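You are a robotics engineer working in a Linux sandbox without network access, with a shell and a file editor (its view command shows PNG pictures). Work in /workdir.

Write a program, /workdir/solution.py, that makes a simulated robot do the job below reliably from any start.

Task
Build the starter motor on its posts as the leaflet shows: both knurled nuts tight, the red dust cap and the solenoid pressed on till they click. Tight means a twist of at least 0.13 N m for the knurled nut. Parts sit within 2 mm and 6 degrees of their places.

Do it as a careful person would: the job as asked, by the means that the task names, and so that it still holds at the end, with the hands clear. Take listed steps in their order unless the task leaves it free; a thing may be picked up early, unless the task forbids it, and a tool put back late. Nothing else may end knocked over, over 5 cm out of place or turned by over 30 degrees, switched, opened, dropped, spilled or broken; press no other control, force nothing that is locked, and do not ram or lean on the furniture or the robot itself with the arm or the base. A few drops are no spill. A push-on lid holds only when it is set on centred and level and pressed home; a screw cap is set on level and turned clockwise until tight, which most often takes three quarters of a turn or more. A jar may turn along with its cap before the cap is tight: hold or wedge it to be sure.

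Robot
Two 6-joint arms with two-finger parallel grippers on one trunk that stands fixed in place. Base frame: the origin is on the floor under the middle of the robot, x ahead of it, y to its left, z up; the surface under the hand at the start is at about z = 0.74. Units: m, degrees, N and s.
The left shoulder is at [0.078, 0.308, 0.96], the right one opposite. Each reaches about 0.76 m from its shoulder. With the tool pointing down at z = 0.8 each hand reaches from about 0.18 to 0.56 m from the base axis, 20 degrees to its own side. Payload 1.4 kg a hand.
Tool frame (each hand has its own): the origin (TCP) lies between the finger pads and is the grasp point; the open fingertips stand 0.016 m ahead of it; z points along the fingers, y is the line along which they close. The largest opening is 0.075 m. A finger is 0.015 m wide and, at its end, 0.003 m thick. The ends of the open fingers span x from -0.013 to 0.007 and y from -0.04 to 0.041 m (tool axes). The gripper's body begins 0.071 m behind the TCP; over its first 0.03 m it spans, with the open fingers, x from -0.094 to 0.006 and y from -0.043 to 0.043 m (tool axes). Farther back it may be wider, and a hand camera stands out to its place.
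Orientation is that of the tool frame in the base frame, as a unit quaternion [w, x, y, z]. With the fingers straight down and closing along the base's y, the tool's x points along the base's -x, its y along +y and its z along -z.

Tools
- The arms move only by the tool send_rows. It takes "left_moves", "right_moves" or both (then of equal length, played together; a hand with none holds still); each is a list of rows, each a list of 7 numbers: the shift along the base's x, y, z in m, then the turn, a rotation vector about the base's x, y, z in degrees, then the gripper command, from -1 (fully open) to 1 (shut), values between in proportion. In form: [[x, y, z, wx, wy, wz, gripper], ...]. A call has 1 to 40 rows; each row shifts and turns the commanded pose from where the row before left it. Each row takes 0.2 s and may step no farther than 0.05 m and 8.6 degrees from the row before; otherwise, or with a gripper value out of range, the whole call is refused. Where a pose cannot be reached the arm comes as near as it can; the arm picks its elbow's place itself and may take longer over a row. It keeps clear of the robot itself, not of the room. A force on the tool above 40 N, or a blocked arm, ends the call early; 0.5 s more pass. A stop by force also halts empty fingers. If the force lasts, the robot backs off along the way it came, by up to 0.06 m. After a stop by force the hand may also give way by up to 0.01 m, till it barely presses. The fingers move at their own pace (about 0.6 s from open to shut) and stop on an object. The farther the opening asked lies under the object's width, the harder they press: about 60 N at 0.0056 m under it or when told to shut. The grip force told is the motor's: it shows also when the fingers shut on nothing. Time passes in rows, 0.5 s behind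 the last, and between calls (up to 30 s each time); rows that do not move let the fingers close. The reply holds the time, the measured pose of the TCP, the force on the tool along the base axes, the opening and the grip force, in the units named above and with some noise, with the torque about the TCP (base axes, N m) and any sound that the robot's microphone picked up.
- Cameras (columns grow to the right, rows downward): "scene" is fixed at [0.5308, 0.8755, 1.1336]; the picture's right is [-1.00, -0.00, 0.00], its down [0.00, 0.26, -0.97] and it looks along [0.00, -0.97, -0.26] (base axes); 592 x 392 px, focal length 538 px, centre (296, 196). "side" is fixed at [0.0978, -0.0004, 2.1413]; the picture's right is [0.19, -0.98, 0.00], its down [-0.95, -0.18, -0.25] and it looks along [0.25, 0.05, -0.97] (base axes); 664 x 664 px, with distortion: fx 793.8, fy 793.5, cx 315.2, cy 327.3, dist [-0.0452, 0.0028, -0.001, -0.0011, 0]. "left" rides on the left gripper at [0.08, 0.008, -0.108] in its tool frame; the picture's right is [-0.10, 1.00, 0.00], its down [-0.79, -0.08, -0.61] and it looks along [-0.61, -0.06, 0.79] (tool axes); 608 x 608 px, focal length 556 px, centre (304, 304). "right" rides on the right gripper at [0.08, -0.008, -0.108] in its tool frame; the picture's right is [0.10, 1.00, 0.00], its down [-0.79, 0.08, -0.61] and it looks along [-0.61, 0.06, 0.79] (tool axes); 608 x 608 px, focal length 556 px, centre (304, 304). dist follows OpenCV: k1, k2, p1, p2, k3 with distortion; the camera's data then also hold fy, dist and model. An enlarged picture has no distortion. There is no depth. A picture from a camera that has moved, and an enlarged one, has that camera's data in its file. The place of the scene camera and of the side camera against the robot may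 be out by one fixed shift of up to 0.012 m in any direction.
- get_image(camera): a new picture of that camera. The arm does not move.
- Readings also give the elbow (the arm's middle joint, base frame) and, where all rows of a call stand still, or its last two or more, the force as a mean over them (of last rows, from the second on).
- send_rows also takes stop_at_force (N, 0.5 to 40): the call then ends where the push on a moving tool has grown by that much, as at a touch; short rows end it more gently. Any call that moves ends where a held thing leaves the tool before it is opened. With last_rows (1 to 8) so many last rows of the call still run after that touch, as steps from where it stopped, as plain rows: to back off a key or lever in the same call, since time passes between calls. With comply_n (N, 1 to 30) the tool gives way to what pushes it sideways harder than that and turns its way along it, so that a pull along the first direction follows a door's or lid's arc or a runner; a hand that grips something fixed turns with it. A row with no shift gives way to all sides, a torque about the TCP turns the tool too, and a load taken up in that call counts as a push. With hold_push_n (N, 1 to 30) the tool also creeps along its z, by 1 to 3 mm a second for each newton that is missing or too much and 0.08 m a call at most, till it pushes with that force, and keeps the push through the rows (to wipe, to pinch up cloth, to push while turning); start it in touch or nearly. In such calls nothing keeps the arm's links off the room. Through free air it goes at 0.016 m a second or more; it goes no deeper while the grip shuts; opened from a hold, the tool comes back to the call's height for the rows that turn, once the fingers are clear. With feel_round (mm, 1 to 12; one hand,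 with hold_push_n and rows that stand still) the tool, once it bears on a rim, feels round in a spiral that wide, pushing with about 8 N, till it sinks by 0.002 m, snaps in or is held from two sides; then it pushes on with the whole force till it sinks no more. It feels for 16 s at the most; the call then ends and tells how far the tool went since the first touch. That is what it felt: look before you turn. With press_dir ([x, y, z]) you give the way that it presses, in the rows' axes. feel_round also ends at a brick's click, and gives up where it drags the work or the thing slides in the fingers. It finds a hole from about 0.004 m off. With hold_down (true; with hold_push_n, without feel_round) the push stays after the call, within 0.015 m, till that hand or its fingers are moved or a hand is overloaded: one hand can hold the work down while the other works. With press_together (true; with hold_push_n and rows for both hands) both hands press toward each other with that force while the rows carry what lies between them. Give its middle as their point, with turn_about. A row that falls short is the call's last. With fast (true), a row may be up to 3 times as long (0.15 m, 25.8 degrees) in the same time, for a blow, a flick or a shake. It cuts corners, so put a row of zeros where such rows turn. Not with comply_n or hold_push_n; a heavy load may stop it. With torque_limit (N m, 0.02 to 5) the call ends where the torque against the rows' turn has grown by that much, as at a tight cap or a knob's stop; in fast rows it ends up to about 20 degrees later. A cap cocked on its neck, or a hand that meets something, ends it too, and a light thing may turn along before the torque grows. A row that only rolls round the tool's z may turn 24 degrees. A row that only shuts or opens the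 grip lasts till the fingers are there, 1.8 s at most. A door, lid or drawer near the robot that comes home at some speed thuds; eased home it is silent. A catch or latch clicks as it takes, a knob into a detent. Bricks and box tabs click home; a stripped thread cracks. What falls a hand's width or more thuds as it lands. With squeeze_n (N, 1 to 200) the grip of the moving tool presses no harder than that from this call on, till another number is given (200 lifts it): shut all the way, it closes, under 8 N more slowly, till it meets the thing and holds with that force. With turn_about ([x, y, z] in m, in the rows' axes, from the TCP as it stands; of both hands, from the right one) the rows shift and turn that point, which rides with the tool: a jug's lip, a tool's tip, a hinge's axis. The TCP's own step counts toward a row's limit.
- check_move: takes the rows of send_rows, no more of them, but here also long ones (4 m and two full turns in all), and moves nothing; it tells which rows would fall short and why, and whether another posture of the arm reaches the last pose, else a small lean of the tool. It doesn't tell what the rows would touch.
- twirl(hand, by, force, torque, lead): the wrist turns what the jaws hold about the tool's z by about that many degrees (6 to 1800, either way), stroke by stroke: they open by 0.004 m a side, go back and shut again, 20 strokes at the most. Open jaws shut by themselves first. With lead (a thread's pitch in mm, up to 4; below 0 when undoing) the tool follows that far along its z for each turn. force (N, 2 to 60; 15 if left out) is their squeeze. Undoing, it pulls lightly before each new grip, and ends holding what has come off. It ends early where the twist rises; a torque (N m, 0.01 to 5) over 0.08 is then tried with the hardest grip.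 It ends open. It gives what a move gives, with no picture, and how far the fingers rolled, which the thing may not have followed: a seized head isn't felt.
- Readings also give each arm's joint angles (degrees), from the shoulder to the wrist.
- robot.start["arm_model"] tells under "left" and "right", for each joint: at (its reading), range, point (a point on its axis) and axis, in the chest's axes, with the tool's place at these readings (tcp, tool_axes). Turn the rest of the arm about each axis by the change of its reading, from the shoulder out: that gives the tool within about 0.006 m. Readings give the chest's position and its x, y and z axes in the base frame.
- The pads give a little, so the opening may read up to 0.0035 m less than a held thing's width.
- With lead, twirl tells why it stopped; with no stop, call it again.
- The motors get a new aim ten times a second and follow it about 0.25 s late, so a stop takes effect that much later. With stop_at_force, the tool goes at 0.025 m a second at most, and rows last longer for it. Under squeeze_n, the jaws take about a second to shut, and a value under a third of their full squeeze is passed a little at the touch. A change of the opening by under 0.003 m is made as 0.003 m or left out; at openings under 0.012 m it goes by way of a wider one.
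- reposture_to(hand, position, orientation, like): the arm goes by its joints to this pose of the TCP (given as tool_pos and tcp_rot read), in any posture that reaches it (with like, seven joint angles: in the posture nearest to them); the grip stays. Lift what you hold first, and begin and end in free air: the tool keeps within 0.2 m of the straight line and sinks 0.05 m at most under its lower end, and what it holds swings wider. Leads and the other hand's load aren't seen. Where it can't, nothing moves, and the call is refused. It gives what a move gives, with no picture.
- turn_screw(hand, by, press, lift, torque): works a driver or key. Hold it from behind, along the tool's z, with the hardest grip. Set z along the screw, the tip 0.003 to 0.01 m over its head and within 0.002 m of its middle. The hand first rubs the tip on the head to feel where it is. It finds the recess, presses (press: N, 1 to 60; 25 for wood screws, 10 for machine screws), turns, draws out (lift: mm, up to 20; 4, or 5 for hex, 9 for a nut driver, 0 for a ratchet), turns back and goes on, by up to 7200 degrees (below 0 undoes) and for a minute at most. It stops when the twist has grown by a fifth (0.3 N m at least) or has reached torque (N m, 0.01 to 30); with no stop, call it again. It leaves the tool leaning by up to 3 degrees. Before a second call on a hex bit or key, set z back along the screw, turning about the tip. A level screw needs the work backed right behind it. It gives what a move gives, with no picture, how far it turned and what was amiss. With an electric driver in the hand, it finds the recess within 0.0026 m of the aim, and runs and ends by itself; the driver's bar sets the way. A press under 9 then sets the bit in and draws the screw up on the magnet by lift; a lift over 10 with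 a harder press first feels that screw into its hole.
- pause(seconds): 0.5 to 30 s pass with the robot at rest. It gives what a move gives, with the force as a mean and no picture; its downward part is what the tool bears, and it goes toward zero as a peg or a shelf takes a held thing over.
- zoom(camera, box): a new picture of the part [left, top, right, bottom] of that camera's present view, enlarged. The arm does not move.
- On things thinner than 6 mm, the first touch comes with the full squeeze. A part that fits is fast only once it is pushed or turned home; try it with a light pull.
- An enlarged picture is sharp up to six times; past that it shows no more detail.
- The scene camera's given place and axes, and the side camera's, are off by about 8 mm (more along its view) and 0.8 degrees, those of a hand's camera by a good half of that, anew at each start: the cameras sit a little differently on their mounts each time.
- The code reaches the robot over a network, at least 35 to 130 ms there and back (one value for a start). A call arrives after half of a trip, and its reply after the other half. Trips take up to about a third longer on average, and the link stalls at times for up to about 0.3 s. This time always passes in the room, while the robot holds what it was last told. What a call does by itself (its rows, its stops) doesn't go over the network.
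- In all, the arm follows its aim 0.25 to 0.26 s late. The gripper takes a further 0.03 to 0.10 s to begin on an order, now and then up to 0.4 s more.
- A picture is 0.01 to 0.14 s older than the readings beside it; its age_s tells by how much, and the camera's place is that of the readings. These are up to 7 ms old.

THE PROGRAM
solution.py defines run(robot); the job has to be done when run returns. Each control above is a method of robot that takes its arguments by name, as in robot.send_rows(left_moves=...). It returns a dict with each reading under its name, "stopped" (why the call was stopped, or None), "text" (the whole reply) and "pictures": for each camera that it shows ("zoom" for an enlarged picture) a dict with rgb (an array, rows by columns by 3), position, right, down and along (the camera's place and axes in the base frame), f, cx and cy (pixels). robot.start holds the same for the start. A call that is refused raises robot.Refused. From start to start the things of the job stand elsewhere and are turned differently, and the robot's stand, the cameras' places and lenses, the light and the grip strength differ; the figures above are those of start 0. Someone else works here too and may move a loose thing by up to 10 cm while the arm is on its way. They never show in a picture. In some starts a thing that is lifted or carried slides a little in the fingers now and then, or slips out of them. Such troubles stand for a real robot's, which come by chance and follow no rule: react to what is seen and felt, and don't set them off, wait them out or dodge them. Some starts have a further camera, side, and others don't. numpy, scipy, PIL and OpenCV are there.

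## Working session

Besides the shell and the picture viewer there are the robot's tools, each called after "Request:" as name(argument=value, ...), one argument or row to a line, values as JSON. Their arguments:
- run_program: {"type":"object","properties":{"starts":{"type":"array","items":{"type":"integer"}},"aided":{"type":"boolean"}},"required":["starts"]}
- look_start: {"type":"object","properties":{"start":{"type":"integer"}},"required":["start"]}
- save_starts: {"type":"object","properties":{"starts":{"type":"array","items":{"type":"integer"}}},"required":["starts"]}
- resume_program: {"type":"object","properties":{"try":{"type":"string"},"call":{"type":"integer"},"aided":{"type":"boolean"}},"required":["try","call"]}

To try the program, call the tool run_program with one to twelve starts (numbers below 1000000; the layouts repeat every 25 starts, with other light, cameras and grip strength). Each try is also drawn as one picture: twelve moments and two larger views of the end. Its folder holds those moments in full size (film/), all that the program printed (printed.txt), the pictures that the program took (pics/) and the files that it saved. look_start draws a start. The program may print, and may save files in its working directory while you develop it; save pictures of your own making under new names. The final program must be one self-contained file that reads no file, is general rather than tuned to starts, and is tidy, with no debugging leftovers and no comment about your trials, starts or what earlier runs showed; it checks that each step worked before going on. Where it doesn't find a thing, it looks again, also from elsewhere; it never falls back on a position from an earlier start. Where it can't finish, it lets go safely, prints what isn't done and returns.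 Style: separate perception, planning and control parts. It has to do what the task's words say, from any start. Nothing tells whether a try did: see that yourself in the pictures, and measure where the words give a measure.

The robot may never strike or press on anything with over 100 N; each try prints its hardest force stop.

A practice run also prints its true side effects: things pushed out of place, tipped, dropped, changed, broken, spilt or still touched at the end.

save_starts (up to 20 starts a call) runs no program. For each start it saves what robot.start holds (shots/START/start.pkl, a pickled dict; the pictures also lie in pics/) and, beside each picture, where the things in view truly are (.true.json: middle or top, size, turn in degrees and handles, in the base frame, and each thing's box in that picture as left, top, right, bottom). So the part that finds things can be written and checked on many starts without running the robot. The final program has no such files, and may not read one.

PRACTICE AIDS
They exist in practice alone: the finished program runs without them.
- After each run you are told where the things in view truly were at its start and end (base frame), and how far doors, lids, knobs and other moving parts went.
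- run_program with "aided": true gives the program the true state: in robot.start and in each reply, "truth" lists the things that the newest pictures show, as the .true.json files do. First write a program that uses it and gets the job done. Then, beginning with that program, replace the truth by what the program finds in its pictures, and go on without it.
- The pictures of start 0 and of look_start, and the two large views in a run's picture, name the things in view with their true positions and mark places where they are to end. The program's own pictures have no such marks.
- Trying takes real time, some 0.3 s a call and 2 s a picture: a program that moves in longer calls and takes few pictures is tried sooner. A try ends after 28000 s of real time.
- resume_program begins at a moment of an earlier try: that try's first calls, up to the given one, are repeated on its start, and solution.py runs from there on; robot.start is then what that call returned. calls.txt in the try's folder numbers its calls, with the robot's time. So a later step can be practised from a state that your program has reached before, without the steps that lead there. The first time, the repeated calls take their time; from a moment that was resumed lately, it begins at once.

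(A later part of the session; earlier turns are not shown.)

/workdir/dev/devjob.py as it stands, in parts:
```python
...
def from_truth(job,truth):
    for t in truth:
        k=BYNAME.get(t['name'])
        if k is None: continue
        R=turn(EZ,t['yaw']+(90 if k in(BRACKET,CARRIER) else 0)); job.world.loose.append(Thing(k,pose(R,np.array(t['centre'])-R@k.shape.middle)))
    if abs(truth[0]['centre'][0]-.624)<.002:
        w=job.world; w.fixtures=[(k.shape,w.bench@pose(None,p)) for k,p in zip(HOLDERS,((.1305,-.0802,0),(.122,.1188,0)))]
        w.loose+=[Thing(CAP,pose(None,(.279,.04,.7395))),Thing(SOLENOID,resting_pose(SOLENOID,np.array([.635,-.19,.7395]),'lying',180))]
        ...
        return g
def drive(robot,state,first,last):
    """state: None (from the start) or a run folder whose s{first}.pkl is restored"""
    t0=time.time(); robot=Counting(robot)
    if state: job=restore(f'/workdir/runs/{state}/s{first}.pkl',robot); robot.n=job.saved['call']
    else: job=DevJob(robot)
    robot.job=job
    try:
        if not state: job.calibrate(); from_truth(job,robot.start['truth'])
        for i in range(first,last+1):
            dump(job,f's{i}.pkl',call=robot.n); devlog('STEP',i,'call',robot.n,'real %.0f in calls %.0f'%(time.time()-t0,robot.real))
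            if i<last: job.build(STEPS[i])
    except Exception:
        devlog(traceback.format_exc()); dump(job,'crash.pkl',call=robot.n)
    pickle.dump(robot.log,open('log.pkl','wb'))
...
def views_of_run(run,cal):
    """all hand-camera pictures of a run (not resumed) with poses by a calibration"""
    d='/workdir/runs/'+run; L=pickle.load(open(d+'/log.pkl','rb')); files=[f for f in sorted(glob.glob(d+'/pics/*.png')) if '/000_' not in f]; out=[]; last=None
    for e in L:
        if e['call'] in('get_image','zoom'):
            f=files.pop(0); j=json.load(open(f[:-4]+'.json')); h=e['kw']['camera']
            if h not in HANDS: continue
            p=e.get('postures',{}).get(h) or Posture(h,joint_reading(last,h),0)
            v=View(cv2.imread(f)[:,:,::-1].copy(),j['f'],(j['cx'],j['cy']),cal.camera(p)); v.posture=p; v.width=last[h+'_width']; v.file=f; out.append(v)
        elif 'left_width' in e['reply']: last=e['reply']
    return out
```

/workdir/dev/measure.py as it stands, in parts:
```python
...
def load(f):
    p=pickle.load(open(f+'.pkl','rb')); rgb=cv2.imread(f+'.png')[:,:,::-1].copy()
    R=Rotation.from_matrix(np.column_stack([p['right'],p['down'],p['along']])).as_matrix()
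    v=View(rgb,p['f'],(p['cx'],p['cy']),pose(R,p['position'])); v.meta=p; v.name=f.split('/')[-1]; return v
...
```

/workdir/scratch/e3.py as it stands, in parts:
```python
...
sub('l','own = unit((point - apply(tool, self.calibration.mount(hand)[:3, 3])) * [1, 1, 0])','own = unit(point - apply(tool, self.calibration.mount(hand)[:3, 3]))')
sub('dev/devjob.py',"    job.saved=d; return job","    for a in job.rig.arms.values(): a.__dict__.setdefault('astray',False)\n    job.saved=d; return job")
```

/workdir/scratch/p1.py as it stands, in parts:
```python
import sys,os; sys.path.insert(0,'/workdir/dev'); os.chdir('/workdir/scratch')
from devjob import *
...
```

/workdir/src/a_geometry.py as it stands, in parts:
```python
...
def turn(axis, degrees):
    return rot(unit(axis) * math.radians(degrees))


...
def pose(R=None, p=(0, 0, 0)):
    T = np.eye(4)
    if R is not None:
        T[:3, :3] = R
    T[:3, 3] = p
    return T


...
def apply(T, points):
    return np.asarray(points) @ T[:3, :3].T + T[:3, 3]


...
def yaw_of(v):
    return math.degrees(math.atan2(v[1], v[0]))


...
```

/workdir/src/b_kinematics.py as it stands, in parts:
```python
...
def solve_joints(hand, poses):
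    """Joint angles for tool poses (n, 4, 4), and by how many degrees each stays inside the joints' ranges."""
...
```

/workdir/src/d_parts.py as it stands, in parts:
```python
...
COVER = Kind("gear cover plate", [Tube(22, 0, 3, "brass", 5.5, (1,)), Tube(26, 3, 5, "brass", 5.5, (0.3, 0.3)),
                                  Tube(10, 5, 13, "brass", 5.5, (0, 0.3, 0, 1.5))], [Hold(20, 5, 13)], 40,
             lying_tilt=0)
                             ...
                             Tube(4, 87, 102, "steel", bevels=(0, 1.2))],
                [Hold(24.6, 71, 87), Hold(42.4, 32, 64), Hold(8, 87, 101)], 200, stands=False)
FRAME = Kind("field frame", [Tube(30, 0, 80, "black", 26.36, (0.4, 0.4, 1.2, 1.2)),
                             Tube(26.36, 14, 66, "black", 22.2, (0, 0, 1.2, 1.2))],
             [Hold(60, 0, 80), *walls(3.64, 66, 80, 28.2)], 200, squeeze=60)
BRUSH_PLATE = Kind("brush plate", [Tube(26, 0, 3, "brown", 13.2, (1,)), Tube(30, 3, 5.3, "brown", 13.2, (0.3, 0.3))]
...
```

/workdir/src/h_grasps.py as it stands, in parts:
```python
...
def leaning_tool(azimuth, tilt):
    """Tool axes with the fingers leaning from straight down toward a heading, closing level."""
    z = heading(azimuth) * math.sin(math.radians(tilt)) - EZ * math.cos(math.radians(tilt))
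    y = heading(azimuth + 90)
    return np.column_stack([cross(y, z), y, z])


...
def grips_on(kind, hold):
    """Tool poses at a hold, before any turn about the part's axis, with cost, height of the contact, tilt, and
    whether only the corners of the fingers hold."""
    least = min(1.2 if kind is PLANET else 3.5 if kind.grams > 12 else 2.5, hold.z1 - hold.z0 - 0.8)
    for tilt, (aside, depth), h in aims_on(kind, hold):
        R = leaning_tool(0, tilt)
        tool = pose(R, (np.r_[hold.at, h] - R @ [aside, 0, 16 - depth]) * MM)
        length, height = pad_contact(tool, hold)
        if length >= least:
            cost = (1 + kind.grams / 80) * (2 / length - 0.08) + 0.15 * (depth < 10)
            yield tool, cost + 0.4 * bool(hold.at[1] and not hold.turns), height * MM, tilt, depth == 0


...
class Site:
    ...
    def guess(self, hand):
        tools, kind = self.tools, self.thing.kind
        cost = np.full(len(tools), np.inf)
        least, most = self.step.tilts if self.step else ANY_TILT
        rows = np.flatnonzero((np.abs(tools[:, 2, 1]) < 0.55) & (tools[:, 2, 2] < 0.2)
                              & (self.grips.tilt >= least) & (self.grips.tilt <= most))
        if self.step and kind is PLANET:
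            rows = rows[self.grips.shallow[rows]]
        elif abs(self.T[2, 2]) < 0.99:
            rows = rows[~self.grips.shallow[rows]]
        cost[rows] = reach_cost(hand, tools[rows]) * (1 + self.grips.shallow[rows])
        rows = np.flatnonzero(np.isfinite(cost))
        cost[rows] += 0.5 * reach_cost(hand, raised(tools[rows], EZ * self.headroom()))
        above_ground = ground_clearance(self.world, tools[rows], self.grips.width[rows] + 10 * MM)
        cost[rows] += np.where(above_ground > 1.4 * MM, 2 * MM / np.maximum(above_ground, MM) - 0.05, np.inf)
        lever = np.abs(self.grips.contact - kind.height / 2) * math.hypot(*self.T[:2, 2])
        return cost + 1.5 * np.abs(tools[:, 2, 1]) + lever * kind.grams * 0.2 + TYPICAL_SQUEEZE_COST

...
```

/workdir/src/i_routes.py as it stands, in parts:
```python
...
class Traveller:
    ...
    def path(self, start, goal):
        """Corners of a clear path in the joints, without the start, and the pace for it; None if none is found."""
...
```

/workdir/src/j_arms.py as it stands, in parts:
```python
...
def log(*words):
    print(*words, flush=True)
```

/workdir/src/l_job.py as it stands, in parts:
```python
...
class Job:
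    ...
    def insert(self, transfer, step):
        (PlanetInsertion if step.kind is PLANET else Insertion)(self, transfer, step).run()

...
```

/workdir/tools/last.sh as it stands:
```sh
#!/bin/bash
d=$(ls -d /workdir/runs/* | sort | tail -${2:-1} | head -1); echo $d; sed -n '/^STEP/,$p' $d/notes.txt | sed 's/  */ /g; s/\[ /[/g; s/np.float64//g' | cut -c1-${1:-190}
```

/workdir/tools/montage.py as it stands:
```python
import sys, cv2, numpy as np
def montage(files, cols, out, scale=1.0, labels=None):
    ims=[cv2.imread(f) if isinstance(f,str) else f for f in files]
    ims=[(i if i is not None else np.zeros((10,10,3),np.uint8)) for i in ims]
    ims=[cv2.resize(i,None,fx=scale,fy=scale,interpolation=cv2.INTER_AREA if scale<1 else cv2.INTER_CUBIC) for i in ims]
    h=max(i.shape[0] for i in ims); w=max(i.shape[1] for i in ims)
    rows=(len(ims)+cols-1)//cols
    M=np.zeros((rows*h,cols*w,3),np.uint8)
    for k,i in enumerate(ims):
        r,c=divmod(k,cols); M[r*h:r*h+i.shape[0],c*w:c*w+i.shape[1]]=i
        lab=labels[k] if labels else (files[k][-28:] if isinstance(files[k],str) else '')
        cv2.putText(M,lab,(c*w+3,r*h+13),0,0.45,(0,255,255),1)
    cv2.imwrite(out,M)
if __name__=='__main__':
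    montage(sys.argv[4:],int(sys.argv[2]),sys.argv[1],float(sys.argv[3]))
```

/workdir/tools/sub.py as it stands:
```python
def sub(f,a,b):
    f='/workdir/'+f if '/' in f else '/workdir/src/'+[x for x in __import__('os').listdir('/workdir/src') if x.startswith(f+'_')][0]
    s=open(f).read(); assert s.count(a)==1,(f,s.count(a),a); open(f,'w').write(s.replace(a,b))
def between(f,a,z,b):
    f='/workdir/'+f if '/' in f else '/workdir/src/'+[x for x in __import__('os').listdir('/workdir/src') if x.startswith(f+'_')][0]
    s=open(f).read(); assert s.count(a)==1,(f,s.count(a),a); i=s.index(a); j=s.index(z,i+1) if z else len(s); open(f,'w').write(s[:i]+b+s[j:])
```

```bash
cd /workdir; python - <<'E'
import sys; sys.path.insert(0,'tools')
from sub import *
sub('dev/devjob.py',"(90 if k in(BRACKET,CARRIER) else 0)","(90 if k in(BRACKET,CARRIER) else 45 if k is BRUSH_PLATE else 0)")
sub('d',"[Hold(20, 5, 13)], 40,","[Hold(20, 5, 13)], 80,")
sub('d',"Hold(8, 87, 101)], 200,","Hold(8, 87, 101)], 450,")
sub('d',"28.2)], 200, squeeze=60)","28.2)], 400, squeeze=60)")
sub('h',"kind.grams / 80","kind.grams / 140")
sub('h',"kind.grams * 0.2","kind.grams * 0.12")
sub('dev/devjob.py',"def drive(robot,state,first,last):","def drive(robot,state,first,last,patch=None):")
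sub('dev/devjob.py',"    robot.job=job\n","    robot.job=job\n    if patch: patch(job)\n")
E
cat > solution.py <<'E'
import sys
sys.path.insert(0,'/workdir/dev')
from devjob import *
def patch(job):
    for t in job.world.loose:
        if t.kind is BRUSH_PLATE: t.T=t.T@pose(turn(EZ,45))
def run(robot):
    drive(robot,'027_start12',10,12,patch)
E
grep -h "grams" runs/023_start12/notes.txt runs/027_start12/notes.txt | sed 's/miss.*grams/grams/' | tr '\n' ';' | cut -c1-1500
```

```text
  4 37.1 lifted grams 155;  5 38.3 out grams 159;  6 51.6 above grams 205; 19 83.6 lifted grams 98; 20 84.8 out grams 65; 24 108.0 lifted grams 68; 25 109.2 out grams 62; 26 112.2 above grams 47; 38 150.1 lifted grams 40; 39 151.1 out grams 27; 40 161.4 above grams 48; 55 204.9 lifted grams 65; 56 206.0 out grams 95; 57 208.3 above grams 39; 74 239.3 lifted grams 7; 75 240.4 out grams 44; 76 245.8 above grams 8;122 329.0 lifted grams 3;123 330.3 out grams 29;124 334.1 above grams 2;156 393.3 lifted grams -194;157 394.2 out grams -155;158 397.1 above grams -488;186 446.4 lifted grams 210;187 447.6 out grams 414;188 451.6 above grams 297; 76 255.9 lifted grams 86; 77 257.1 out grams 38; 78 260.0 above grams 17; 99 295.1 lifted grams -19;100 296.3 out grams 55;105 329.5 lifted grams 15;106 330.5 out grams -9;107 333.9 above grams 38;142 380.6 lifted grams 131;143 381.6 out grams 55;148 403.9 lifted grams -10;149 405.0 out grams -46;150 409.0 above grams -2;192 468.4 lifted grams 135;193 469.6 out grams 95;194 473.5 above grams 79;205 510.0 lifted grams 447;206 511.2 out grams 399;207 520.1 above grams 453;219 548.1 lifted grams 318;220 549.2 out grams 476;221 552.0 above grams 412;
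```

Request:
resume_program(
  try="027_start12",
  call=432,
  aided=true,
)

```text
start 12: the program ran to its end; ended at 705 s after 89 calls; force stops 0; side effects: st armature on the floor; picture: runs/028_start12/film.png
truly, at the start (base frame, m): pinion drive middle [0.624, 0.023, 0.761], turned -26.0 degrees; shift fork middle [0.6, 0.102, 0.76], turned 170.0 degrees; ring gear middle [0.332, 0.312, 0.762], turned 48.0 degrees; planet carrier middle [0.458, -0.085, 0.785], turned -14.0 degrees; planet gear middle [0.65, -0.07, 0.744], turned -172.0 degrees; planet gear middle [0.577, 0.041, 0.756], turned 63.0 degrees; planet gear middle [0.276, -0.086, 0.744], turned 23.0 degrees; gear cover plate middle [0.637, 0.171, 0.746], turned -16.0 degrees; starter armature middle [0.29, 0.138, 0.791], turned 11.0 degrees; field frame middle [0.552, 0.268, 0.792], turned -90.0 degrees; brush plate middle [0.395, 0.151, 0.759], turned -155.0 degrees; end bracket middle [0.438, 0.314, 0.764], turned -174.0 degrees; solenoid plunger middle [0.304, -0.274, 0.762], turned -178.0 degrees; return spring middle [0.563, -0.14, 0.763], turned -96.0 degrees; knurled nut middle [0.508, -0.102, 0.758], turned -40.0 degrees; knurled nut middle [0.276, -0.179, 0.746], turned 28.0 degrees
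truly, at the end (base frame, m): shift fork middle [0.427, 0.027, 0.807], turned -90.0 degrees; ring gear middle [0.427, 0.054, 0.817], turned -167.0 degrees; planet carrier middle [0.427, 0.055, 0.79], turned 25.0 degrees; planet gear middle [0.42, 0.044, 0.819], turned 95.0 degrees; gear cover plate middle [0.427, 0.054, 0.83], turned -105.0 degrees; starter armature middle [0.259, -0.061, 0.021], turned -177.0 degrees; field frame middle [0.427, 0.054, 0.856], turned -105.0 degrees; brush plate middle [0.426, 0.058, 0.901], turned -92.0 degrees; end bracket middle [0.427, 0.055, 0.912], turned 89.0 degrees; solenoid plunger middle [0.304, -0.274, 0.762], turned -178.0 degrees; return spring middle [0.563, -0.14, 0.763], turned -96.0 degrees; knurled nut middle [0.508, -0.102, 0.758], turned -40.0 degrees; knurled nut middle [0.276, -0.179, 0.746], turned 28.0 degrees; dust cap middle [0.286, 0.037, 0.746], turned 22.0 degrees; starter solenoid coil middle [0.631, -0.193, 0.761], turned 67.0 degrees; starter nose housing middle [0.427, 0.03, 0.839], turned -90.0 degrees
```

```bash
cd /workdir; tools/last.sh; ls runs/028_start12/n runs/028_start12/film; cat runs/028_start12/printed.txt | head
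```

```text
/workdir/runs/028_start12
STEP 10 call 432 real 0 in calls 0
== brush plate left cost 2.3 tilt 40 lift 0.0 direct t 585.0
252 591.0 locate score [0.61] n [484] moved [-4.97 0.25 -0.49 -0.65 -0.15 1.01]
253 595.7 at grip miss [0.91 0.07 0.7 -0.21 -0.27 0.39]
254 597.2 shut width 0.0462 miss [0.69 0.05 0.62 -0.14 -0.2 0.29]
255 598.2 lifted miss [1.71 -0.73 3.27 -0.27 -0.56 0.07] grams -3
256 599.4 out grams -7
257 606.7 above grams 277
258 612.5 base score [0.36 0.25] n [204 184] at [-0.66 -0.12 61.57 -1.81 0.14 -0.29]
259 612.5 load score [0.63 0.55] n [493 393] anchors [0.83 0.76] moved [-0.32 -0.18 0.23 1.11 -0.11 0.1 ] sd [0.18 0.29 0.18 0.24 0.23 0.34]
260 612.5 miss miss [6.92 -3.58 -4.24 -0.71 -0.64 -0.2 ] foot [-2.27 7.17 177.24]
261 616.5 settled done True foot [-0.56 -0.27 172.27]
262 616.5 base score [0.32 0.34] n [170 139] at [-0.66 -0.12 61.57 -1.81 0.14 -0.29]
263 616.5 load score [0.63 0.55] n [493 395] anchors [0.81 0.76] moved [0.06 0.09 -0.07 0.08 0.09 -0. ] sd [0.18 0.26 0.18 0.24 0.22 0.32]
264 616.5 miss miss [0.27 0.43 0.76 -0.11 -0.43 -0.09] foot [-0.49 -0.39 172.24]
265 618.0 swing foot [-0.51 -0.71 169.54] strain [-0.02 0.23 -1.22 -0.12 0.05 0.05]
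266 619.0 swing foot [-0.48 -1.56 169.04] strain [-0. 0.48 -1.32 0.2 0.07 0.15]
267 620.0 swing foot [-0.49 -0.33 166.22] strain [0. 0.64 -1.87 0.48 0.09 0.16]
268 621.4 base score [0.43 0.29] n [99 143] at [-0.66 -0.12 61.57 -1.81 0.14 -0.29]
269 621.4 load score [0.63 0.54] n [473 394] anchors [0.73 0.72] moved [-0.02 0.02 -0.08 0.22 -0.13 0.11] sd [0.16 0.24 0.17 0.25 0.24 0.32]
270 621.4 miss miss [1.46 0.23 -6.34 -0.05 0.24 -0.04] foot [-1.18 0.44 158.34]
271 624.0 settled done True foot [0.54 -0.48 153.37]
272 624.0 base score [0.51 0.29] n [100 104] at [-0.66 -0.12 61.57 -1.81 0.14 -0.29]
273 624.0 load score [0.59 0.54] n [451 387] anchors [0.7 0.71] moved [0.06 0.1 -0.19 0.02 0.21 -0.08] sd [0.16 0.24 0.17 0.27 0.24 0.32]
274 624.0 miss miss [-0.46 -0.09 -1.08 -0.14 -0.26 0.08] foot [0.39 -0.7 153.08]
275 625.5 swing foot [0.12 0.05 147.73] strain [0.02 0.35 -0.93 0.82 0.24 0.21]
276 626.5 swing foot [-0.02 0.67 145.53] strain [-0.03 0.25 -0.95 0.78 0.28 0.27]
277 627.7 down foot [0.63 -0.12 143.46] strain [-0.13 0.55 -0.19 0.05 -0.29 -0.17]
278 628.6 swing foot [1.93 0.33 142.63] strain [-0.12 0.62 -0.61 0.43 -0.7 -0.07]
279 629.7 swing foot [1.55 0.2 142.63] strain [-0.17 0.88 -0.6 0.44 -0.69 -0.08]
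280 634.5 wiggle foot [-0.02 2.52 142.5 ] strain [-0.16 0.51 -0.91 0.27 -0.19 -0.05]
281 635.5 swing foot [0.16 2.3 142.47] strain [-0.04 0.72 -0.86 0.29 -0.24 0.02]
282 640.2 wiggle foot [0.06 2.64 141.78] strain [-0.15 0.44 -0.93 0.36 -0.21 0.32]
283 642.4 after score [0.41 0.31] n [336 366] moved [-0.35 0.38 -0.43 0.52 -0.31 -2.9 ]
STEP 11 call 475 real 152 in calls 147
== end bracket left cost 1.3 tilt 20 lift 0.0 direct t 642.4
284 649.0 locate score [0.82] n [640] moved [-3.66 -0.45 -1.23 0.12 0.41 0.73]
285 652.5 at grip miss [-0.13 -0.1 0.44 0.09 -0.85 0.31]
286 654.7 shut width 0.0186 miss [-0.5 -0.33 0.38 0.1 -0.79 0.28]
287 655.7 lifted miss [0.75 0.17 3.49 0.02 -0.8 0. ] grams 329
288 657.0 out grams 259
289 660.4 above grams 154
290 664.1 load score [0.74 0.78] n [587 619] anchors [0.69 0.58] moved [-0.04 -0. 0.4 0.12 -0.1 -0.03] sd [0.13 0.23 0.23 0.23 0.15 0.21]
291 664.1 miss miss [4.01 -5.93 -4.43 -1. 0.22 -0.27] foot [-3.71 5.83 167.93]
292 670.0 settled done False foot [-0.65 0.6 161.67]
293 670.0 load score [0.74 0.78] n [587 615] anchors [0.66 0.54] moved [0.06 0.02 0.06 -0. 0.02 -0.01] sd [0.13 0.22 0.24 0.23 0.16 0.24]
294 670.0 miss miss [0.72 -1.2 1.86 -0.03 0.32 -0.38] foot [-0.48 1.05 161.64]
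295 673.6 settled done True foot [0.28 0.39 164.48]
296 673.6 load score [0.75 0.78] n [587 616] anchors [0.67 0.52] moved [0.02 0.27 0.36 -0.06 0. 0.14] sd [0.13 0.22 0.23 0.25 0.17 0.27]
297 673.6 miss miss [0.12 -0.71 -0.71 0.32 0.39 0.01] foot [0.12 0.56 164.21]
298 675.3 swing foot [-0.48 1.1 159.09] strain [-0.16 0.15 -0.31 -0.21 -0.14 0.08]
299 676.2 swing foot [-0.6 1.17 158.97] strain [-0.11 0.34 -0.37 -0.18 -0.14 0.04]
300 677.2 swing foot [-0.61 1.17 158.79] strain [-0.11 0.48 -0.38 -0.17 -0.14 0.04]
301 678.2 swing foot [-0.68 1.5 158.88] strain [-0.07 0.66 -0.4 -0.21 -0.13 0.05]
302 679.1 swing foot [-0.64 1.5 158.79] strain [-0.13 0.8 -0.4 -0.2 -0.14 0.03]
303 683.9 wiggle foot [-0.63 1.23 154.45] strain [-0.16 0.08 -1.07 0.76 -0.56 0.02]
304 685.1 down foot [-0.09 0.41 148.94] strain [-0.05 0.13 0.7 -0.8 -0.38 -0.14]
305 686.0 swing foot [0.09 -0.34 145.98] strain [-0.02 0.57 0.06 -0.01 -0.17 -0.15]
306 687.0 swing foot [0.18 -0.25 145.98] strain [-0.01 0.69 0.07 -0.01 -0.18 -0.14]
307 688.0 swing foot [0.18 -0.34 145.98] strain [-0.02 0.81 0.07 -0. -0.17 -0.14]
308 692.8 wiggle foot [-0.21 -0.8 146.86] strain [-0.15 0.4 -0.63 0.59 -0.01 -0.1 ]
309 693.7 swing foot [-0.14 -1.03 146.6 ] strain [-0.2 0.29 -0.63 0.64 0.04 -0.1 ]
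310 694.7 swing foot [0.02 -0.75 146.56] strain [-0.17 0.31 -0.39 0.42 0.02 -0.08]
311 695.7 swing foot [-0.08 -0.92 146.47] strain [-0.19 0.47 -0.39 0.42 0.03 -0.09]
312 696.6 swing foot [0.01 -1. 146.39] strain [-0.28 0.61 -0.38 0.44 0.03 -0.12]
313 697.6 swing foot [0.15 -0.88 146.24] strain [-0.25 0.73 -0.36 0.44 0.05 -0.11]
314 702.4 wiggle foot [0.58 0.38 146.25] strain [-0.38 0.25 -0.55 0.56 -0.61 -0.22]
315 704.6 after score [0.32 0.45] n [592 610] moved [-0.35 1.63 0.42 5.69 1.98 -0.79]
STEP 12 call 521 real 398 in calls 386
runs/028_start12/film:
00_229s.png
01_255s.png
02_284s.png
03_316s.png
04_352s.png
05_394s.png
06_416s.png
07_462s.png
08_521s.png
09_579s.png
10_649s.png
11_705s.png

runs/028_start12/n:
252_locate.jpg
259_load.jpg
263_load.jpg
269_load.jpg
273_load.jpg
283_after.jpg
284_locate.jpg
290_load.jpg
293_load.jpg
296_load.jpg
315_after.jpg
```

View /workdir/runs/028_start12/film.png

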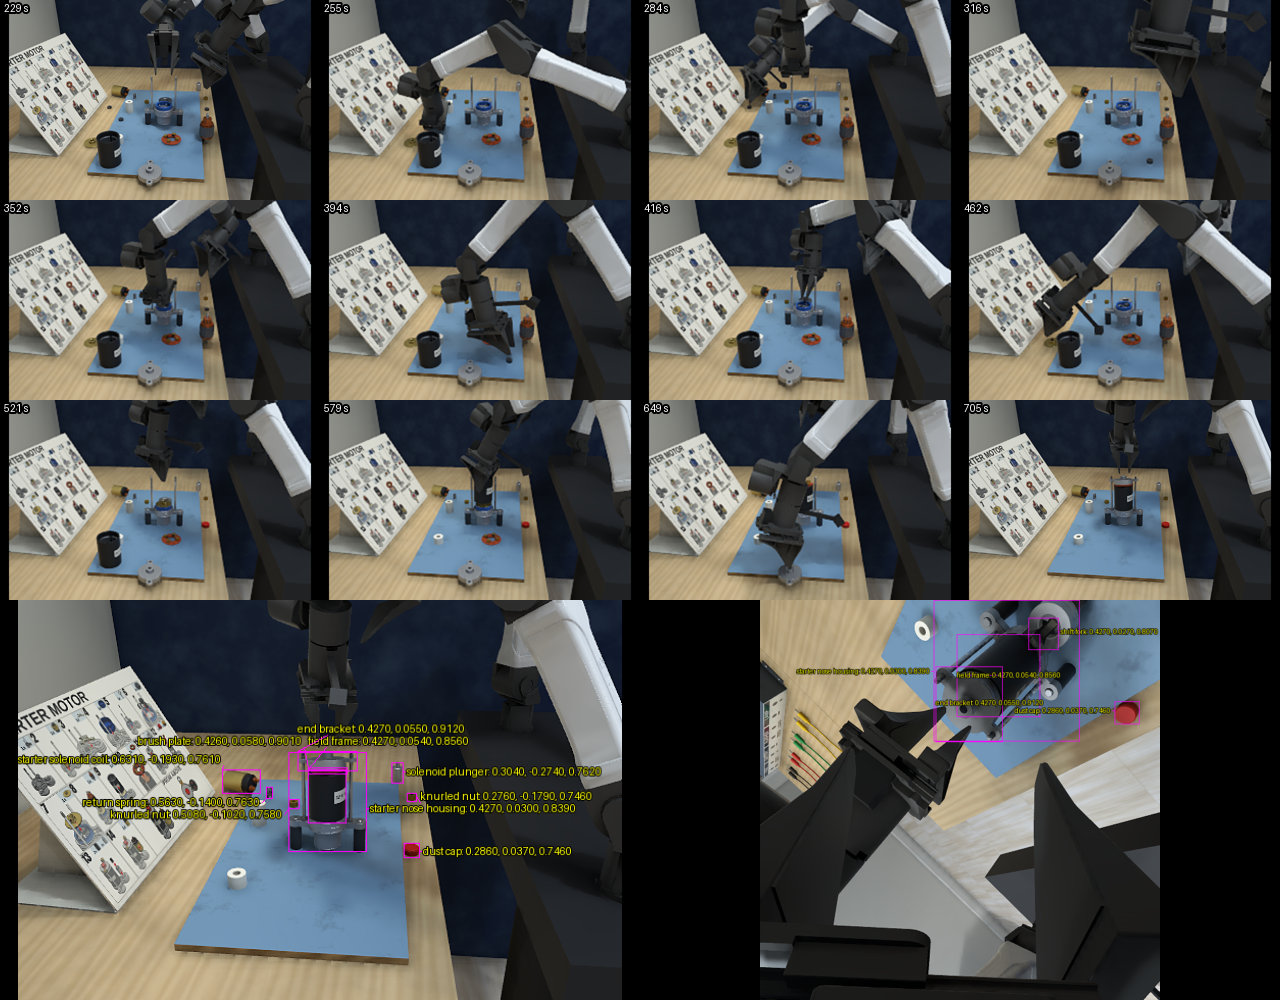

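```bash
cd /workdir; ls runs/028_start12 runs/027_start12 | head -60; sed -n '355,382p' runs/028_start12/calls.txt | cut -c1-200; echo; sed -n '355,382p' runs/027_start12/calls.txt | cut -c1-200; sed -n '142,158p' runs/027_start12/notes.txt | cut -c1-200
```

```text
runs/027_start12:
calls.txt
crash.pkl
film
film.png
log.pkl
n
notes.txt
pics
printed.txt
s10.pkl
s4.pkl
s5.pkl
s6.pkl
s7.pkl
s8.pkl
s9.pkl
solution.py

runs/028_start12:
calls.txt
film
film.png
log.pkl
n
notes.txt
pics
printed.txt
s10.pkl
s11.pkl
s12.pkl
solution.py
355 488.1 s get_image
356 488.2 s zoom
357 500.3 s send_rows
358 503.6 s send_rows
359 503.6 s get_image
360 505.3 s send_rows
361 506.5 s send_rows
362 508.9 s send_rows
363 511.1 s send_rows
364 512.3 s send_rows
365 521.3 s send_rows
366 522.6 s send_rows
367 526.2 s send_rows
368 526.2 s get_image
369 526.5 s zoom
370 528.0 s send_rows
371 529.0 s send_rows
372 529.0 s get_image
373 529.1 s zoom
374 530.5 s send_rows
375 532.0 s send_rows
376 533.0 s send_rows
377 534.6 s send_rows
378 534.6 s get_image
379 534.7 s zoom
380 539.2 s send_rows
381 539.2 s get_image
382 540.9 s send_rows

355 487.7 s get_image
356 487.8 s zoom
357 499.9 s send_rows
358 503.3 s send_rows
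359 503.3 s get_image
360 505.0 s send_rows
361 506.2 s send_rows
362 508.2 s send_rows
363 510.0 s send_rows
364 511.2 s send_rows
365 520.1 s send_rows
366 521.5 s send_rows
367 525.1 s send_rows
368 525.1 s get_image
369 525.4 s zoom
370 526.9 s send_rows
371 527.9 s send_rows
372 527.9 s get_image
373 528.0 s zoom
374 529.3 s send_rows
375 530.9 s send_rows
376 532.4 s send_rows
377 534.0 s send_rows
378 534.0 s get_image
379 534.1 s zoom
380 538.6 s send_rows
381 538.6 s get_image
382 540.3 s send_rows
STEP 8 call 356 real 335 in calls 312
== armature left cost 0.7 tilt 10 lift 0.0 direct t 487.6
202 503.3 locate score [0.71] n [393] moved [-4.98  1.15 -0.23 -0.3  -0.44 -0.06]
203 506.2 at grip miss [ 0.86 -0.3   0.76 -0.35 -0.29  0.06]
204 508.2 shut width 0.0419 miss [ 0.96 -0.39  0.96 -0.37 -0.34  0.05]
205 510.0 lifted miss [ 2.77 -2.13  3.41 -0.45 -0.54  0.01] grams 447
206 511.2 out grams 399
207 520.1 above grams 453
208 525.1 load score [0.69 0.75] n [377 198] anchors [0.76 0.69] moved [-0.9  -0.21 -0.94  0.06  1.03  0.05] sd [0.22 0.3  0.17 0.24 0.23 2.42]
209 525.1 miss miss [ 4.28 -3.4   1.6  -0.56 -1.83 -0.11] foot [-3.49  2.95 85.4 ]
210 527.9 settled done True foot [ 0.15 -0.04 85.41]
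211 527.9 load score [0.71 0.77] n [377 204] anchors [0.74 0.7 ] moved [ 0.   -0.04 -0.02 -0.02  0.01 -0.01] sd [0.21 0.27 0.17 0.21 0.22 1.22]
212 527.9 miss miss [ 0.49 -0.57  1.57  0.13 -0.91 -0.59] foot [ 0.26  0.08 85.43]
213 529.3 swing foot [-1.74  0.43 80.35] strain [-0.11  0.38 -0.66  0.66  0.24 -0.08]
214 530.9 down foot [-1.    0.44 62.44] strain [-0.03 -0.4   0.89 -1.05  0.08 -0.36]
215 534.0 after score [0.68 0.56] n [352 257] moved [-0.52  0.09 -0.85  0.2   0.41 -0.06]
STEP 9 call 379 real 397 in calls 367
```

```bash
cd /workdir; ls runs/027_start12/film; python tools/montage.py scratch/m.png 2 1 runs/028_start12/film/07_462s.png runs/028_start12/film/08_521s.png $(ls runs/027_start12/film/* | tail -4 | head -2)
```

```text
00_229s.png
01_255s.png
02_269s.png
03_300s.png
04_334s.png
05_353s.png
06_394s.png
07_416s.png
08_462s.png
09_520s.png
10_548s.png
11_591s.png
```

```bash
cd /workdir; ls runs/028_start12/pics | head -20; ls runs/028_start12/pics | wc -l; sed -n '355,368p' runs/027_start12/calls.txt >/dev/null; python - <<'E'
import pickle,sys
sys.path.insert(0,'dev'); 
import os; os.chdir('scratch')
from devjob import *
L=pickle.load(open('/workdir/runs/027_start12/log.pkl','rb'))
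for e in L:
    if 360<=e['n']<=366:
        kw=dict(e['kw']); rows=kw.pop('left_moves',None); kw.pop('right_moves',None)
        print(e['n'],e['call'],kw,len(rows or []), e['reply']['text'][:60].replace('\n',' '), e['reply'].get('left_tool_pos'), e['reply'].get('left_width'), e['reply'].get('left_grasp_force'))
        if e['n']==365: print(np.cumsum(np.array(rows)[:,:3],0)[::3].round(3))
E
```

```text
477_zoom.json
477_zoom.png
480_zoom.json
480_zoom.png
493_left.json
493_left.png
494_zoom.json
494_zoom.png
498_left.json
498_left.png
499_zoom.json
499_zoom.png
504_left.json
504_left.png
505_zoom.json
505_zoom.png
508_left.json
508_left.png
509_zoom.json
509_zoom.png
42Traceback (most recent call last):
  File "<stdin>", line 4, in <module>
ModuleNotFoundError: No module named 'devjob'
```

View /workdir/scratch/m.png

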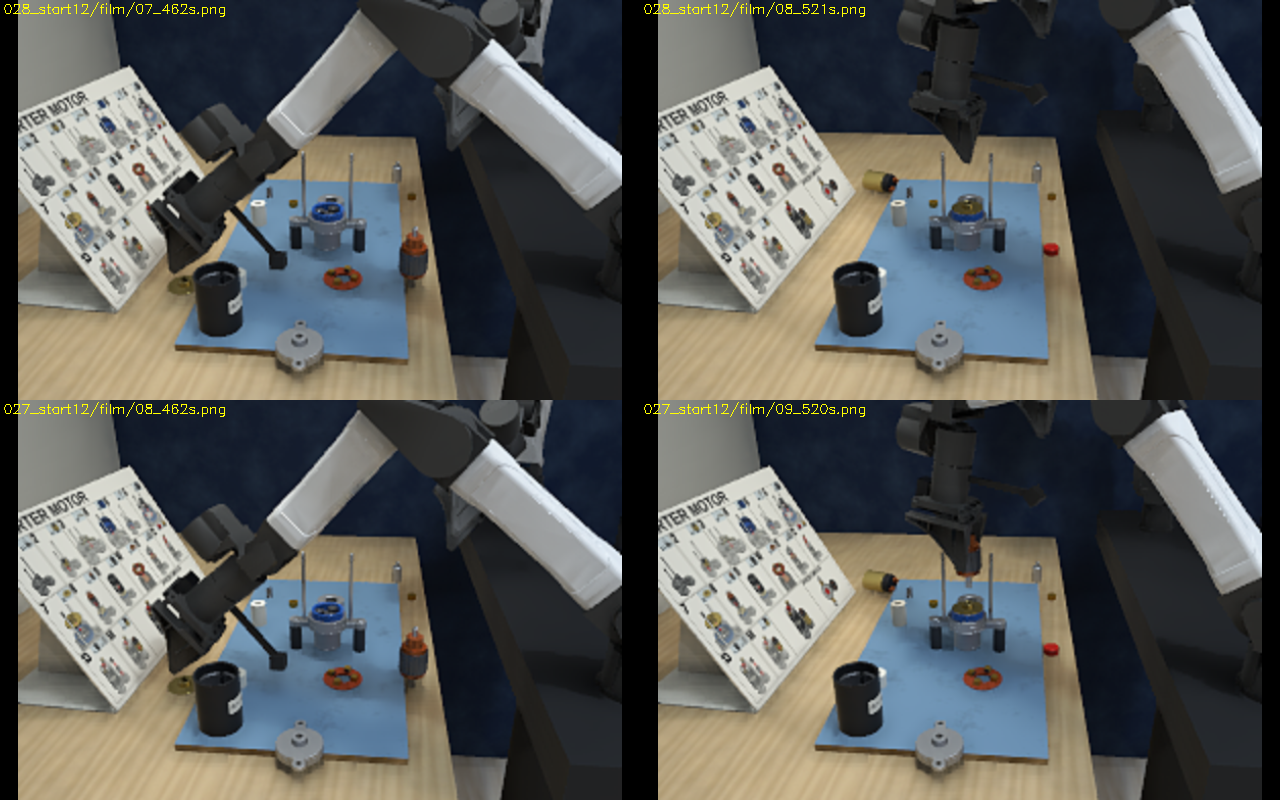

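```bash
cd /workdir; python tools/montage.py scratch/m.png 2 0.62 runs/028_start12/n/263_load.jpg runs/028_start12/n/273_load.jpg runs/028_start12/n/283_after.jpg runs/028_start12/n/296_load.jpg runs/028_start12/n/315_after.jpg; cat tools/montage.py
```

```text
import sys, cv2, numpy as np
def montage(files, cols, out, scale=1.0, labels=None):
    ims=[cv2.imread(f) if isinstance(f,str) else f for f in files]
    ims=[(i if i is not None else np.zeros((10,10,3),np.uint8)) for i in ims]
    ims=[cv2.resize(i,None,fx=scale,fy=scale,interpolation=cv2.INTER_AREA if scale<1 else cv2.INTER_CUBIC) for i in ims]
    h=max(i.shape[0] for i in ims); w=max(i.shape[1] for i in ims)
    rows=(len(ims)+cols-1)//cols
    M=np.zeros((rows*h,cols*w,3),np.uint8)
    for k,i in enumerate(ims):
        r,c=divmod(k,cols); M[r*h:r*h+i.shape[0],c*w:c*w+i.shape[1]]=i
        lab=labels[k] if labels else (files[k][-28:] if isinstance(files[k],str) else '')
        cv2.putText(M,lab,(c*w+3,r*h+13),0,0.45,(0,255,255),1)
    cv2.imwrite(out,M)
if __name__=='__main__':
    montage(sys.argv[4:],int(sys.argv[2]),sys.argv[1],float(sys.argv[3]))
```

View /workdir/scratch/m.png

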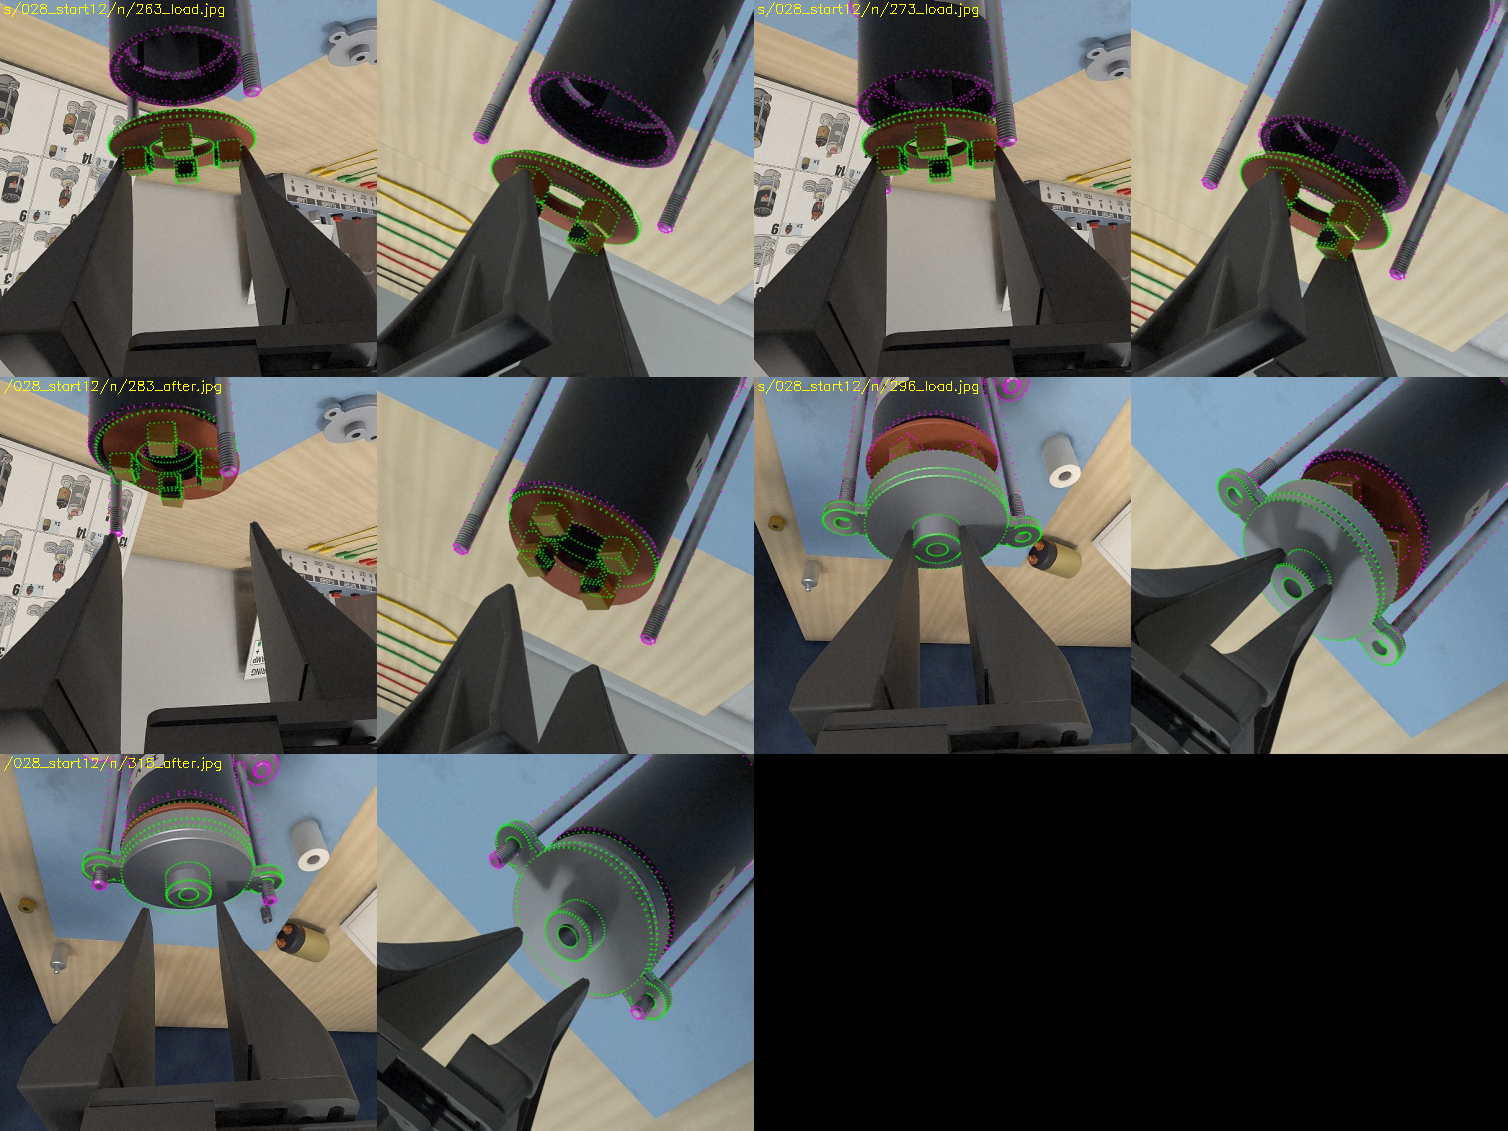

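```bash
cd /workdir; cat scratch/lg.py; python scratch/lg.py 028_start12 440 470 2>&1 | cut -c1-200 | head -60
```

```text
import sys,os; sys.path.insert(0,'/workdir/dev'); os.chdir('/workdir/scratch')
from devjob import *
L=pickle.load(open('/workdir/runs/%s/log.pkl'%sys.argv[1],'rb')); a,b=int(sys.argv[2]),int(sys.argv[3])
for e in L:
    if a<=e['n']<=b and e['call']=='send_rows':
        r=e['reply']
        for h in HANDS:
            if h+'_moves' in e['kw']:
                q=joint_reading(r,h); print(e['n'],'%.1f'%r['t'],h[0],len(e['kw'][h+'_moves']),'q',q.round(1),'aim-q',e['aims'][h][0]-q,'way',e['aims'][h][1].astype(int),r['stopped'] or '', ' | '.join(l for l in r['text'].split('\n') if not l.startswith(('left_','right_','t:','chest')))[:300] if len(sys.argv)>4 else '')
440 597.2 l 2 q [ 25.3  20.7 143.9 -25.4  93.1   6.3] aim-q [ 0.23 -2.47 -0.49  1.83 -0.02 -0.03] way [0 0 0 0 0 0]  
441 598.2 l 2 q [ 25.2  18.7 143.5 -22.5  93.1   6.2] aim-q [ 0.29 -2.66 -0.78  1.66  0.02  0.03] way [ 0 -1 -1  1  0  0]  
442 599.4 l 3 q [ 25.3  11.8 142.4 -14.5  93.1   6.3] aim-q [ 0.18 -2.15 -1.21  1.64  0.01 -0.03] way [ 0 -1 -1  1  0  0]  
443 603.0 r 15 q [-26.1   1.1  88.1  80.9  86.4 -15.2] aim-q [-0.3   0.99 -0.55  0.12  0.3   0.02] way [-1  1 -1  1  1  1]  
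444 606.7 l 15 q [ 41.6  34.7  62.   80.5 128.1  87.6] aim-q [ 0.25  1.71 -4.15  2.66  1.28  0.1 ] way [ 1  1 -1  1  1  1]  
445 608.3 l 5 q [ 44.2  35.4  66.   77.7 128.5  90.8] aim-q [ 0.36  1.6  -3.35  2.38  1.32  0.29] way [ 1  1  1 -1  1  1]  
446 612.5 r 17 q [  9.8   3.2  96.8  54.8  46.8 -83. ] aim-q [-0.1   0.84  0.25 -0.52 -0.24 -0.89] way [ 1  1  1 -1 -1 -1]  
449 614.4 l 3 q [ 44.3  36.2  65.7  74.8 128.8  90.8] aim-q [ 0.28  1.2  -3.06  2.35  1.39  0.27] way [ 1  1  1 -1  1  1]  
450 615.6 l 3 q [ 44.   36.2  65.7  75.5 128.   90.6] aim-q [-0.02  1.17 -3.04  2.34  0.62 -0.39] way [-1  1  1  1 -1 -1]  
451 616.5 l 2 q [ 43.6  36.4  65.5  76.3 128.2  90.2] aim-q [ 0.05  0.97 -2.77  1.9   1.46 -0.14] way [-1  1  1  1  1 -1]  
454 618.0 l 2 q [ 43.6  37.   65.2  76.4 128.3  90.2] aim-q [ 0.02  0.92 -2.48  1.76  1.38 -0.15] way [-1  1  1  1  1 -1]  
455 619.0 l 2 q [ 43.6  37.   65.3  76.1 128.3  90.1] aim-q [ 0.03  1.17 -2.58  2.07  1.41 -0.06] way [-1  1  1  1  1 -1]  
456 620.0 l 2 q [ 43.6  37.   65.8  75.8 128.2  90.1] aim-q [ 0.04  1.34 -3.13  2.36  1.42 -0.05] way [-1  1  1  1  1 -1]  
457 621.4 l 4 q [ 43.5  34.8  71.1  71.3 128.4  90. ] aim-q [-0.1  -0.97 -1.51  1.16  1.34 -0.34] way [-1 -1  1 -1  1 -1]  
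460 623.0 l 3 q [ 43.4  36.   71.5  70.4 128.7  89.7] aim-q [ 0.03  0.49 -1.87  1.69  1.39 -0.05] way [-1  1  1 -1  1 -1]  
461 624.0 l 2 q [ 43.2  35.2  71.5  70.5 128.2  89.5] aim-q [ 0.22 -0.98 -1.86  1.61  0.65 -0.37] way [-1 -1  1 -1 -1 -1]  
464 625.5 l 2 q [ 43.3  35.7  71.9  70.  128.1  89.2] aim-q [ 0.14  1.01 -2.25  2.04  0.73 -0.04] way [-1  1  1 -1 -1 -1]  
465 626.5 l 2 q [ 43.3  36.   71.9  70.1 128.1  89.1] aim-q [ 0.09  0.91 -2.27  2.    0.77  0.03] way [-1  1  1 -1 -1 -1]  
466 627.7 l 3 q [ 43.6  34.6  74.9  67.2 128.6  89.9] aim-q [ 0.24 -0.57 -1.51  1.27  1.11  0.02] way [ 1 -1  1 -1  1  1]  
467 628.6 l 2 q [ 43.6  34.5  75.3  66.8 129.   89.8] aim-q [ 0.24  1.28 -1.93  1.66  0.7   0.12] way [ 1  1  1 -1  1  1]  
468 629.7 l 2 q [ 43.6  34.5  75.3  66.8 129.   89.8] aim-q [ 0.2   1.54 -1.92  1.66  0.72  0.11] way [ 1  1  1 -1  1  1]  
469 634.5 l 21 q [ 43.5  34.5  75.1  67.5 128.5  89.8] aim-q [ 0.2   1.18 -2.59  2.05  0.3   0.15] way [ 1  1 -1  1 -1  1]  
470 635.5 l 2 q [ 43.4  34.6  75.1  67.5 128.5  89.7] aim-q [ 0.32  1.38 -2.54  2.07  0.25  0.21] way [ 1  1 -1  1 -1  1]  
```

```bash
cd /workdir; cat dev/layouts.py; cat > scratch/n1.py <<'E'
import sys,os; sys.path.insert(0,'/workdir/dev'); os.chdir('/workdir/scratch')
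from devjob import *
from layouts import *
for s in range(25):
    w=world_of(s); b=w.bench; out='%2d (%.3f %.3f)'%(s,b[0,3],b[1,3])
    for k in(1,-1):
        p=apply(b,[k*.038,0,.176+.008]); best=None
        for h in HANDS:
            for tilt in (0,5,10,15,20,25,30):
                az=yaw_of(p-SHOULDER*[1,SIDE[h],1])
                tools=np.array([pose(leaning_tool(az,tilt)@turn(EZ,a),p) for a in range(-180,180,5)])
                ok=(solve_joints(h,tools)[1]>4)
                if ok.sum()*5>=90:
                    if best is None or (tilt,-ok.sum())<best[:2]: best=(tilt,-ok.sum(),h)
                    break
        out+='  | tilt %d range %d %s'%(best[0],-5*best[1],best[2])
    print(out)
E
python scratch/n1.py
```

```text
import sys,json,glob,pickle,time
sys.path.insert(0,'/workdir/src'); sys.path.insert(0,'/workdir/scratch'); sys.path.insert(0,'/workdir/dev')
from h_grasps import *
np.set_printoptions(precision=3,suppress=True,linewidth=170)
BYNAME={k.name:k for k in KINDS}; BYNAME['starter armature']=ARMATURE
def truth(s):
    T={}
    for f in sorted(glob.glob(f'/workdir/shots/{s}/pics/*.true.json')):
        for t in json.load(open(f))['things']: T[(t['name'],tuple(t['centre']))]=t
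    return list(T.values())
def rough_world(s,rng):
    import t_house
    try: H=pickle.load(open(f'/workdir/scratch/house_{s}.pkl','rb'))
    except OSError:
        st=pickle.load(open(f'/workdir/shots/{s}/start.pkl','rb')); v=t_house.mkview(st['pictures']['scene']); c,q=t_house.board_middle(v); f,C=t_house.find(v,c); H=(f.T,c); pickle.dump(H,open(f'/workdir/scratch/house_{s}.pkl','wb'))
    w=World(pose(p=[*H[0][:2,3],0.752])); w.board=H[1][:2]
    for t in truth(s):
        k=BYNAME.get(t['name'])
        if k is None: continue
        R=turn(heading(rng.uniform(0,360)),t['tilt'])@turn(EZ,t['yaw']); th=Thing(k,pose(R,np.array(t['centre'])-R@k.shape.middle))
        if t['tilt']==0 or t['tilt']>70:
            z=t['foot_top_z'][0]
        w.loose.append(th)
    return wTraceback (most recent call last):
  File "/workdir/scratch/n1.py", line 5, in <module>
    w=world_of(s); b=w.bench; out='%2d (%.3f %.3f)'%(s,b[0,3],b[1,3])
      ^^^^^^^^
NameError: name 'world_of' is not defined
```

```bash
cd /workdir; sed -i 's/world_of(s)/rough_world(s,np.random.default_rng(0))/' scratch/n1.py; python scratch/n1.py
```

```text
 0 (0.463 -0.014)  | tilt 15 range 110 right  | tilt 5 range 140 right
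 1 (0.416 -0.012)  | tilt 10 range 170 right  | tilt 0 range 140 right
 2 (0.425 0.047)  | tilt 5 range 100 left  | tilt 0 range 235 left
 3 (0.442 0.152)  | tilt 0 range 90 left  | tilt 0 range 245 left
 4 (0.434 0.059)  | tilt 5 range 100 left  | tilt 0 range 235 left
 5 (0.441 0.006)  | tilt 10 range 90 left  | tilt 5 range 210 left
 6 (0.426 0.092)  | tilt 5 range 180 left  | tilt 0 range 235 left
 7 (0.398 0.014)  | tilt 5 range 110 left  | tilt 0 range 235 left
 8 (0.401 0.039)  | tilt 5 range 160 left  | tilt 0 range 235 left
 9 (0.429 0.061)  | tilt 5 range 120 left  | tilt 0 range 235 left
10 (0.470 0.061)  | tilt 10 range 100 left  | tilt 0 range 100 left
11 (0.426 -0.034)  | tilt 10 range 190 right  | tilt 0 range 170 right
12 (0.417 0.052)  | tilt 5 range 130 left  | tilt 0 range 235 left
13 (0.428 0.115)  | tilt 0 range 90 left  | tilt 0 range 245 left
14 (0.420 0.102)  | tilt 0 range 90 left  | tilt 0 range 245 left
15 (0.485 0.090)  | tilt 10 range 100 left  | tilt 0 range 110 left
16 (0.378 0.083)  | tilt 0 range 230 left  | tilt 0 range 245 left
17 (0.390 0.124)  | tilt 0 range 235 left  | tilt 0 range 245 left
18 (0.363 -0.002)  | tilt 5 range 190 right  | tilt 0 range 235 left
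19 (0.420 0.049)  | tilt 5 range 120 left  | tilt 0 range 235 left
20 (0.388 0.030)  | tilt 5 range 180 left  | tilt 0 range 235 left
21 (0.389 -0.023)  | tilt 5 range 160 right  | tilt 0 range 235 right
22 (0.436 0.090)  | tilt 5 range 140 left  | tilt 0 range 235 left
23 (0.347 0.039)  | tilt 0 range 235 left  | tilt 0 range 245 left
24 (0.474 -0.050)  | tilt 15 range 140 right  | tilt 5 range 210 right
```

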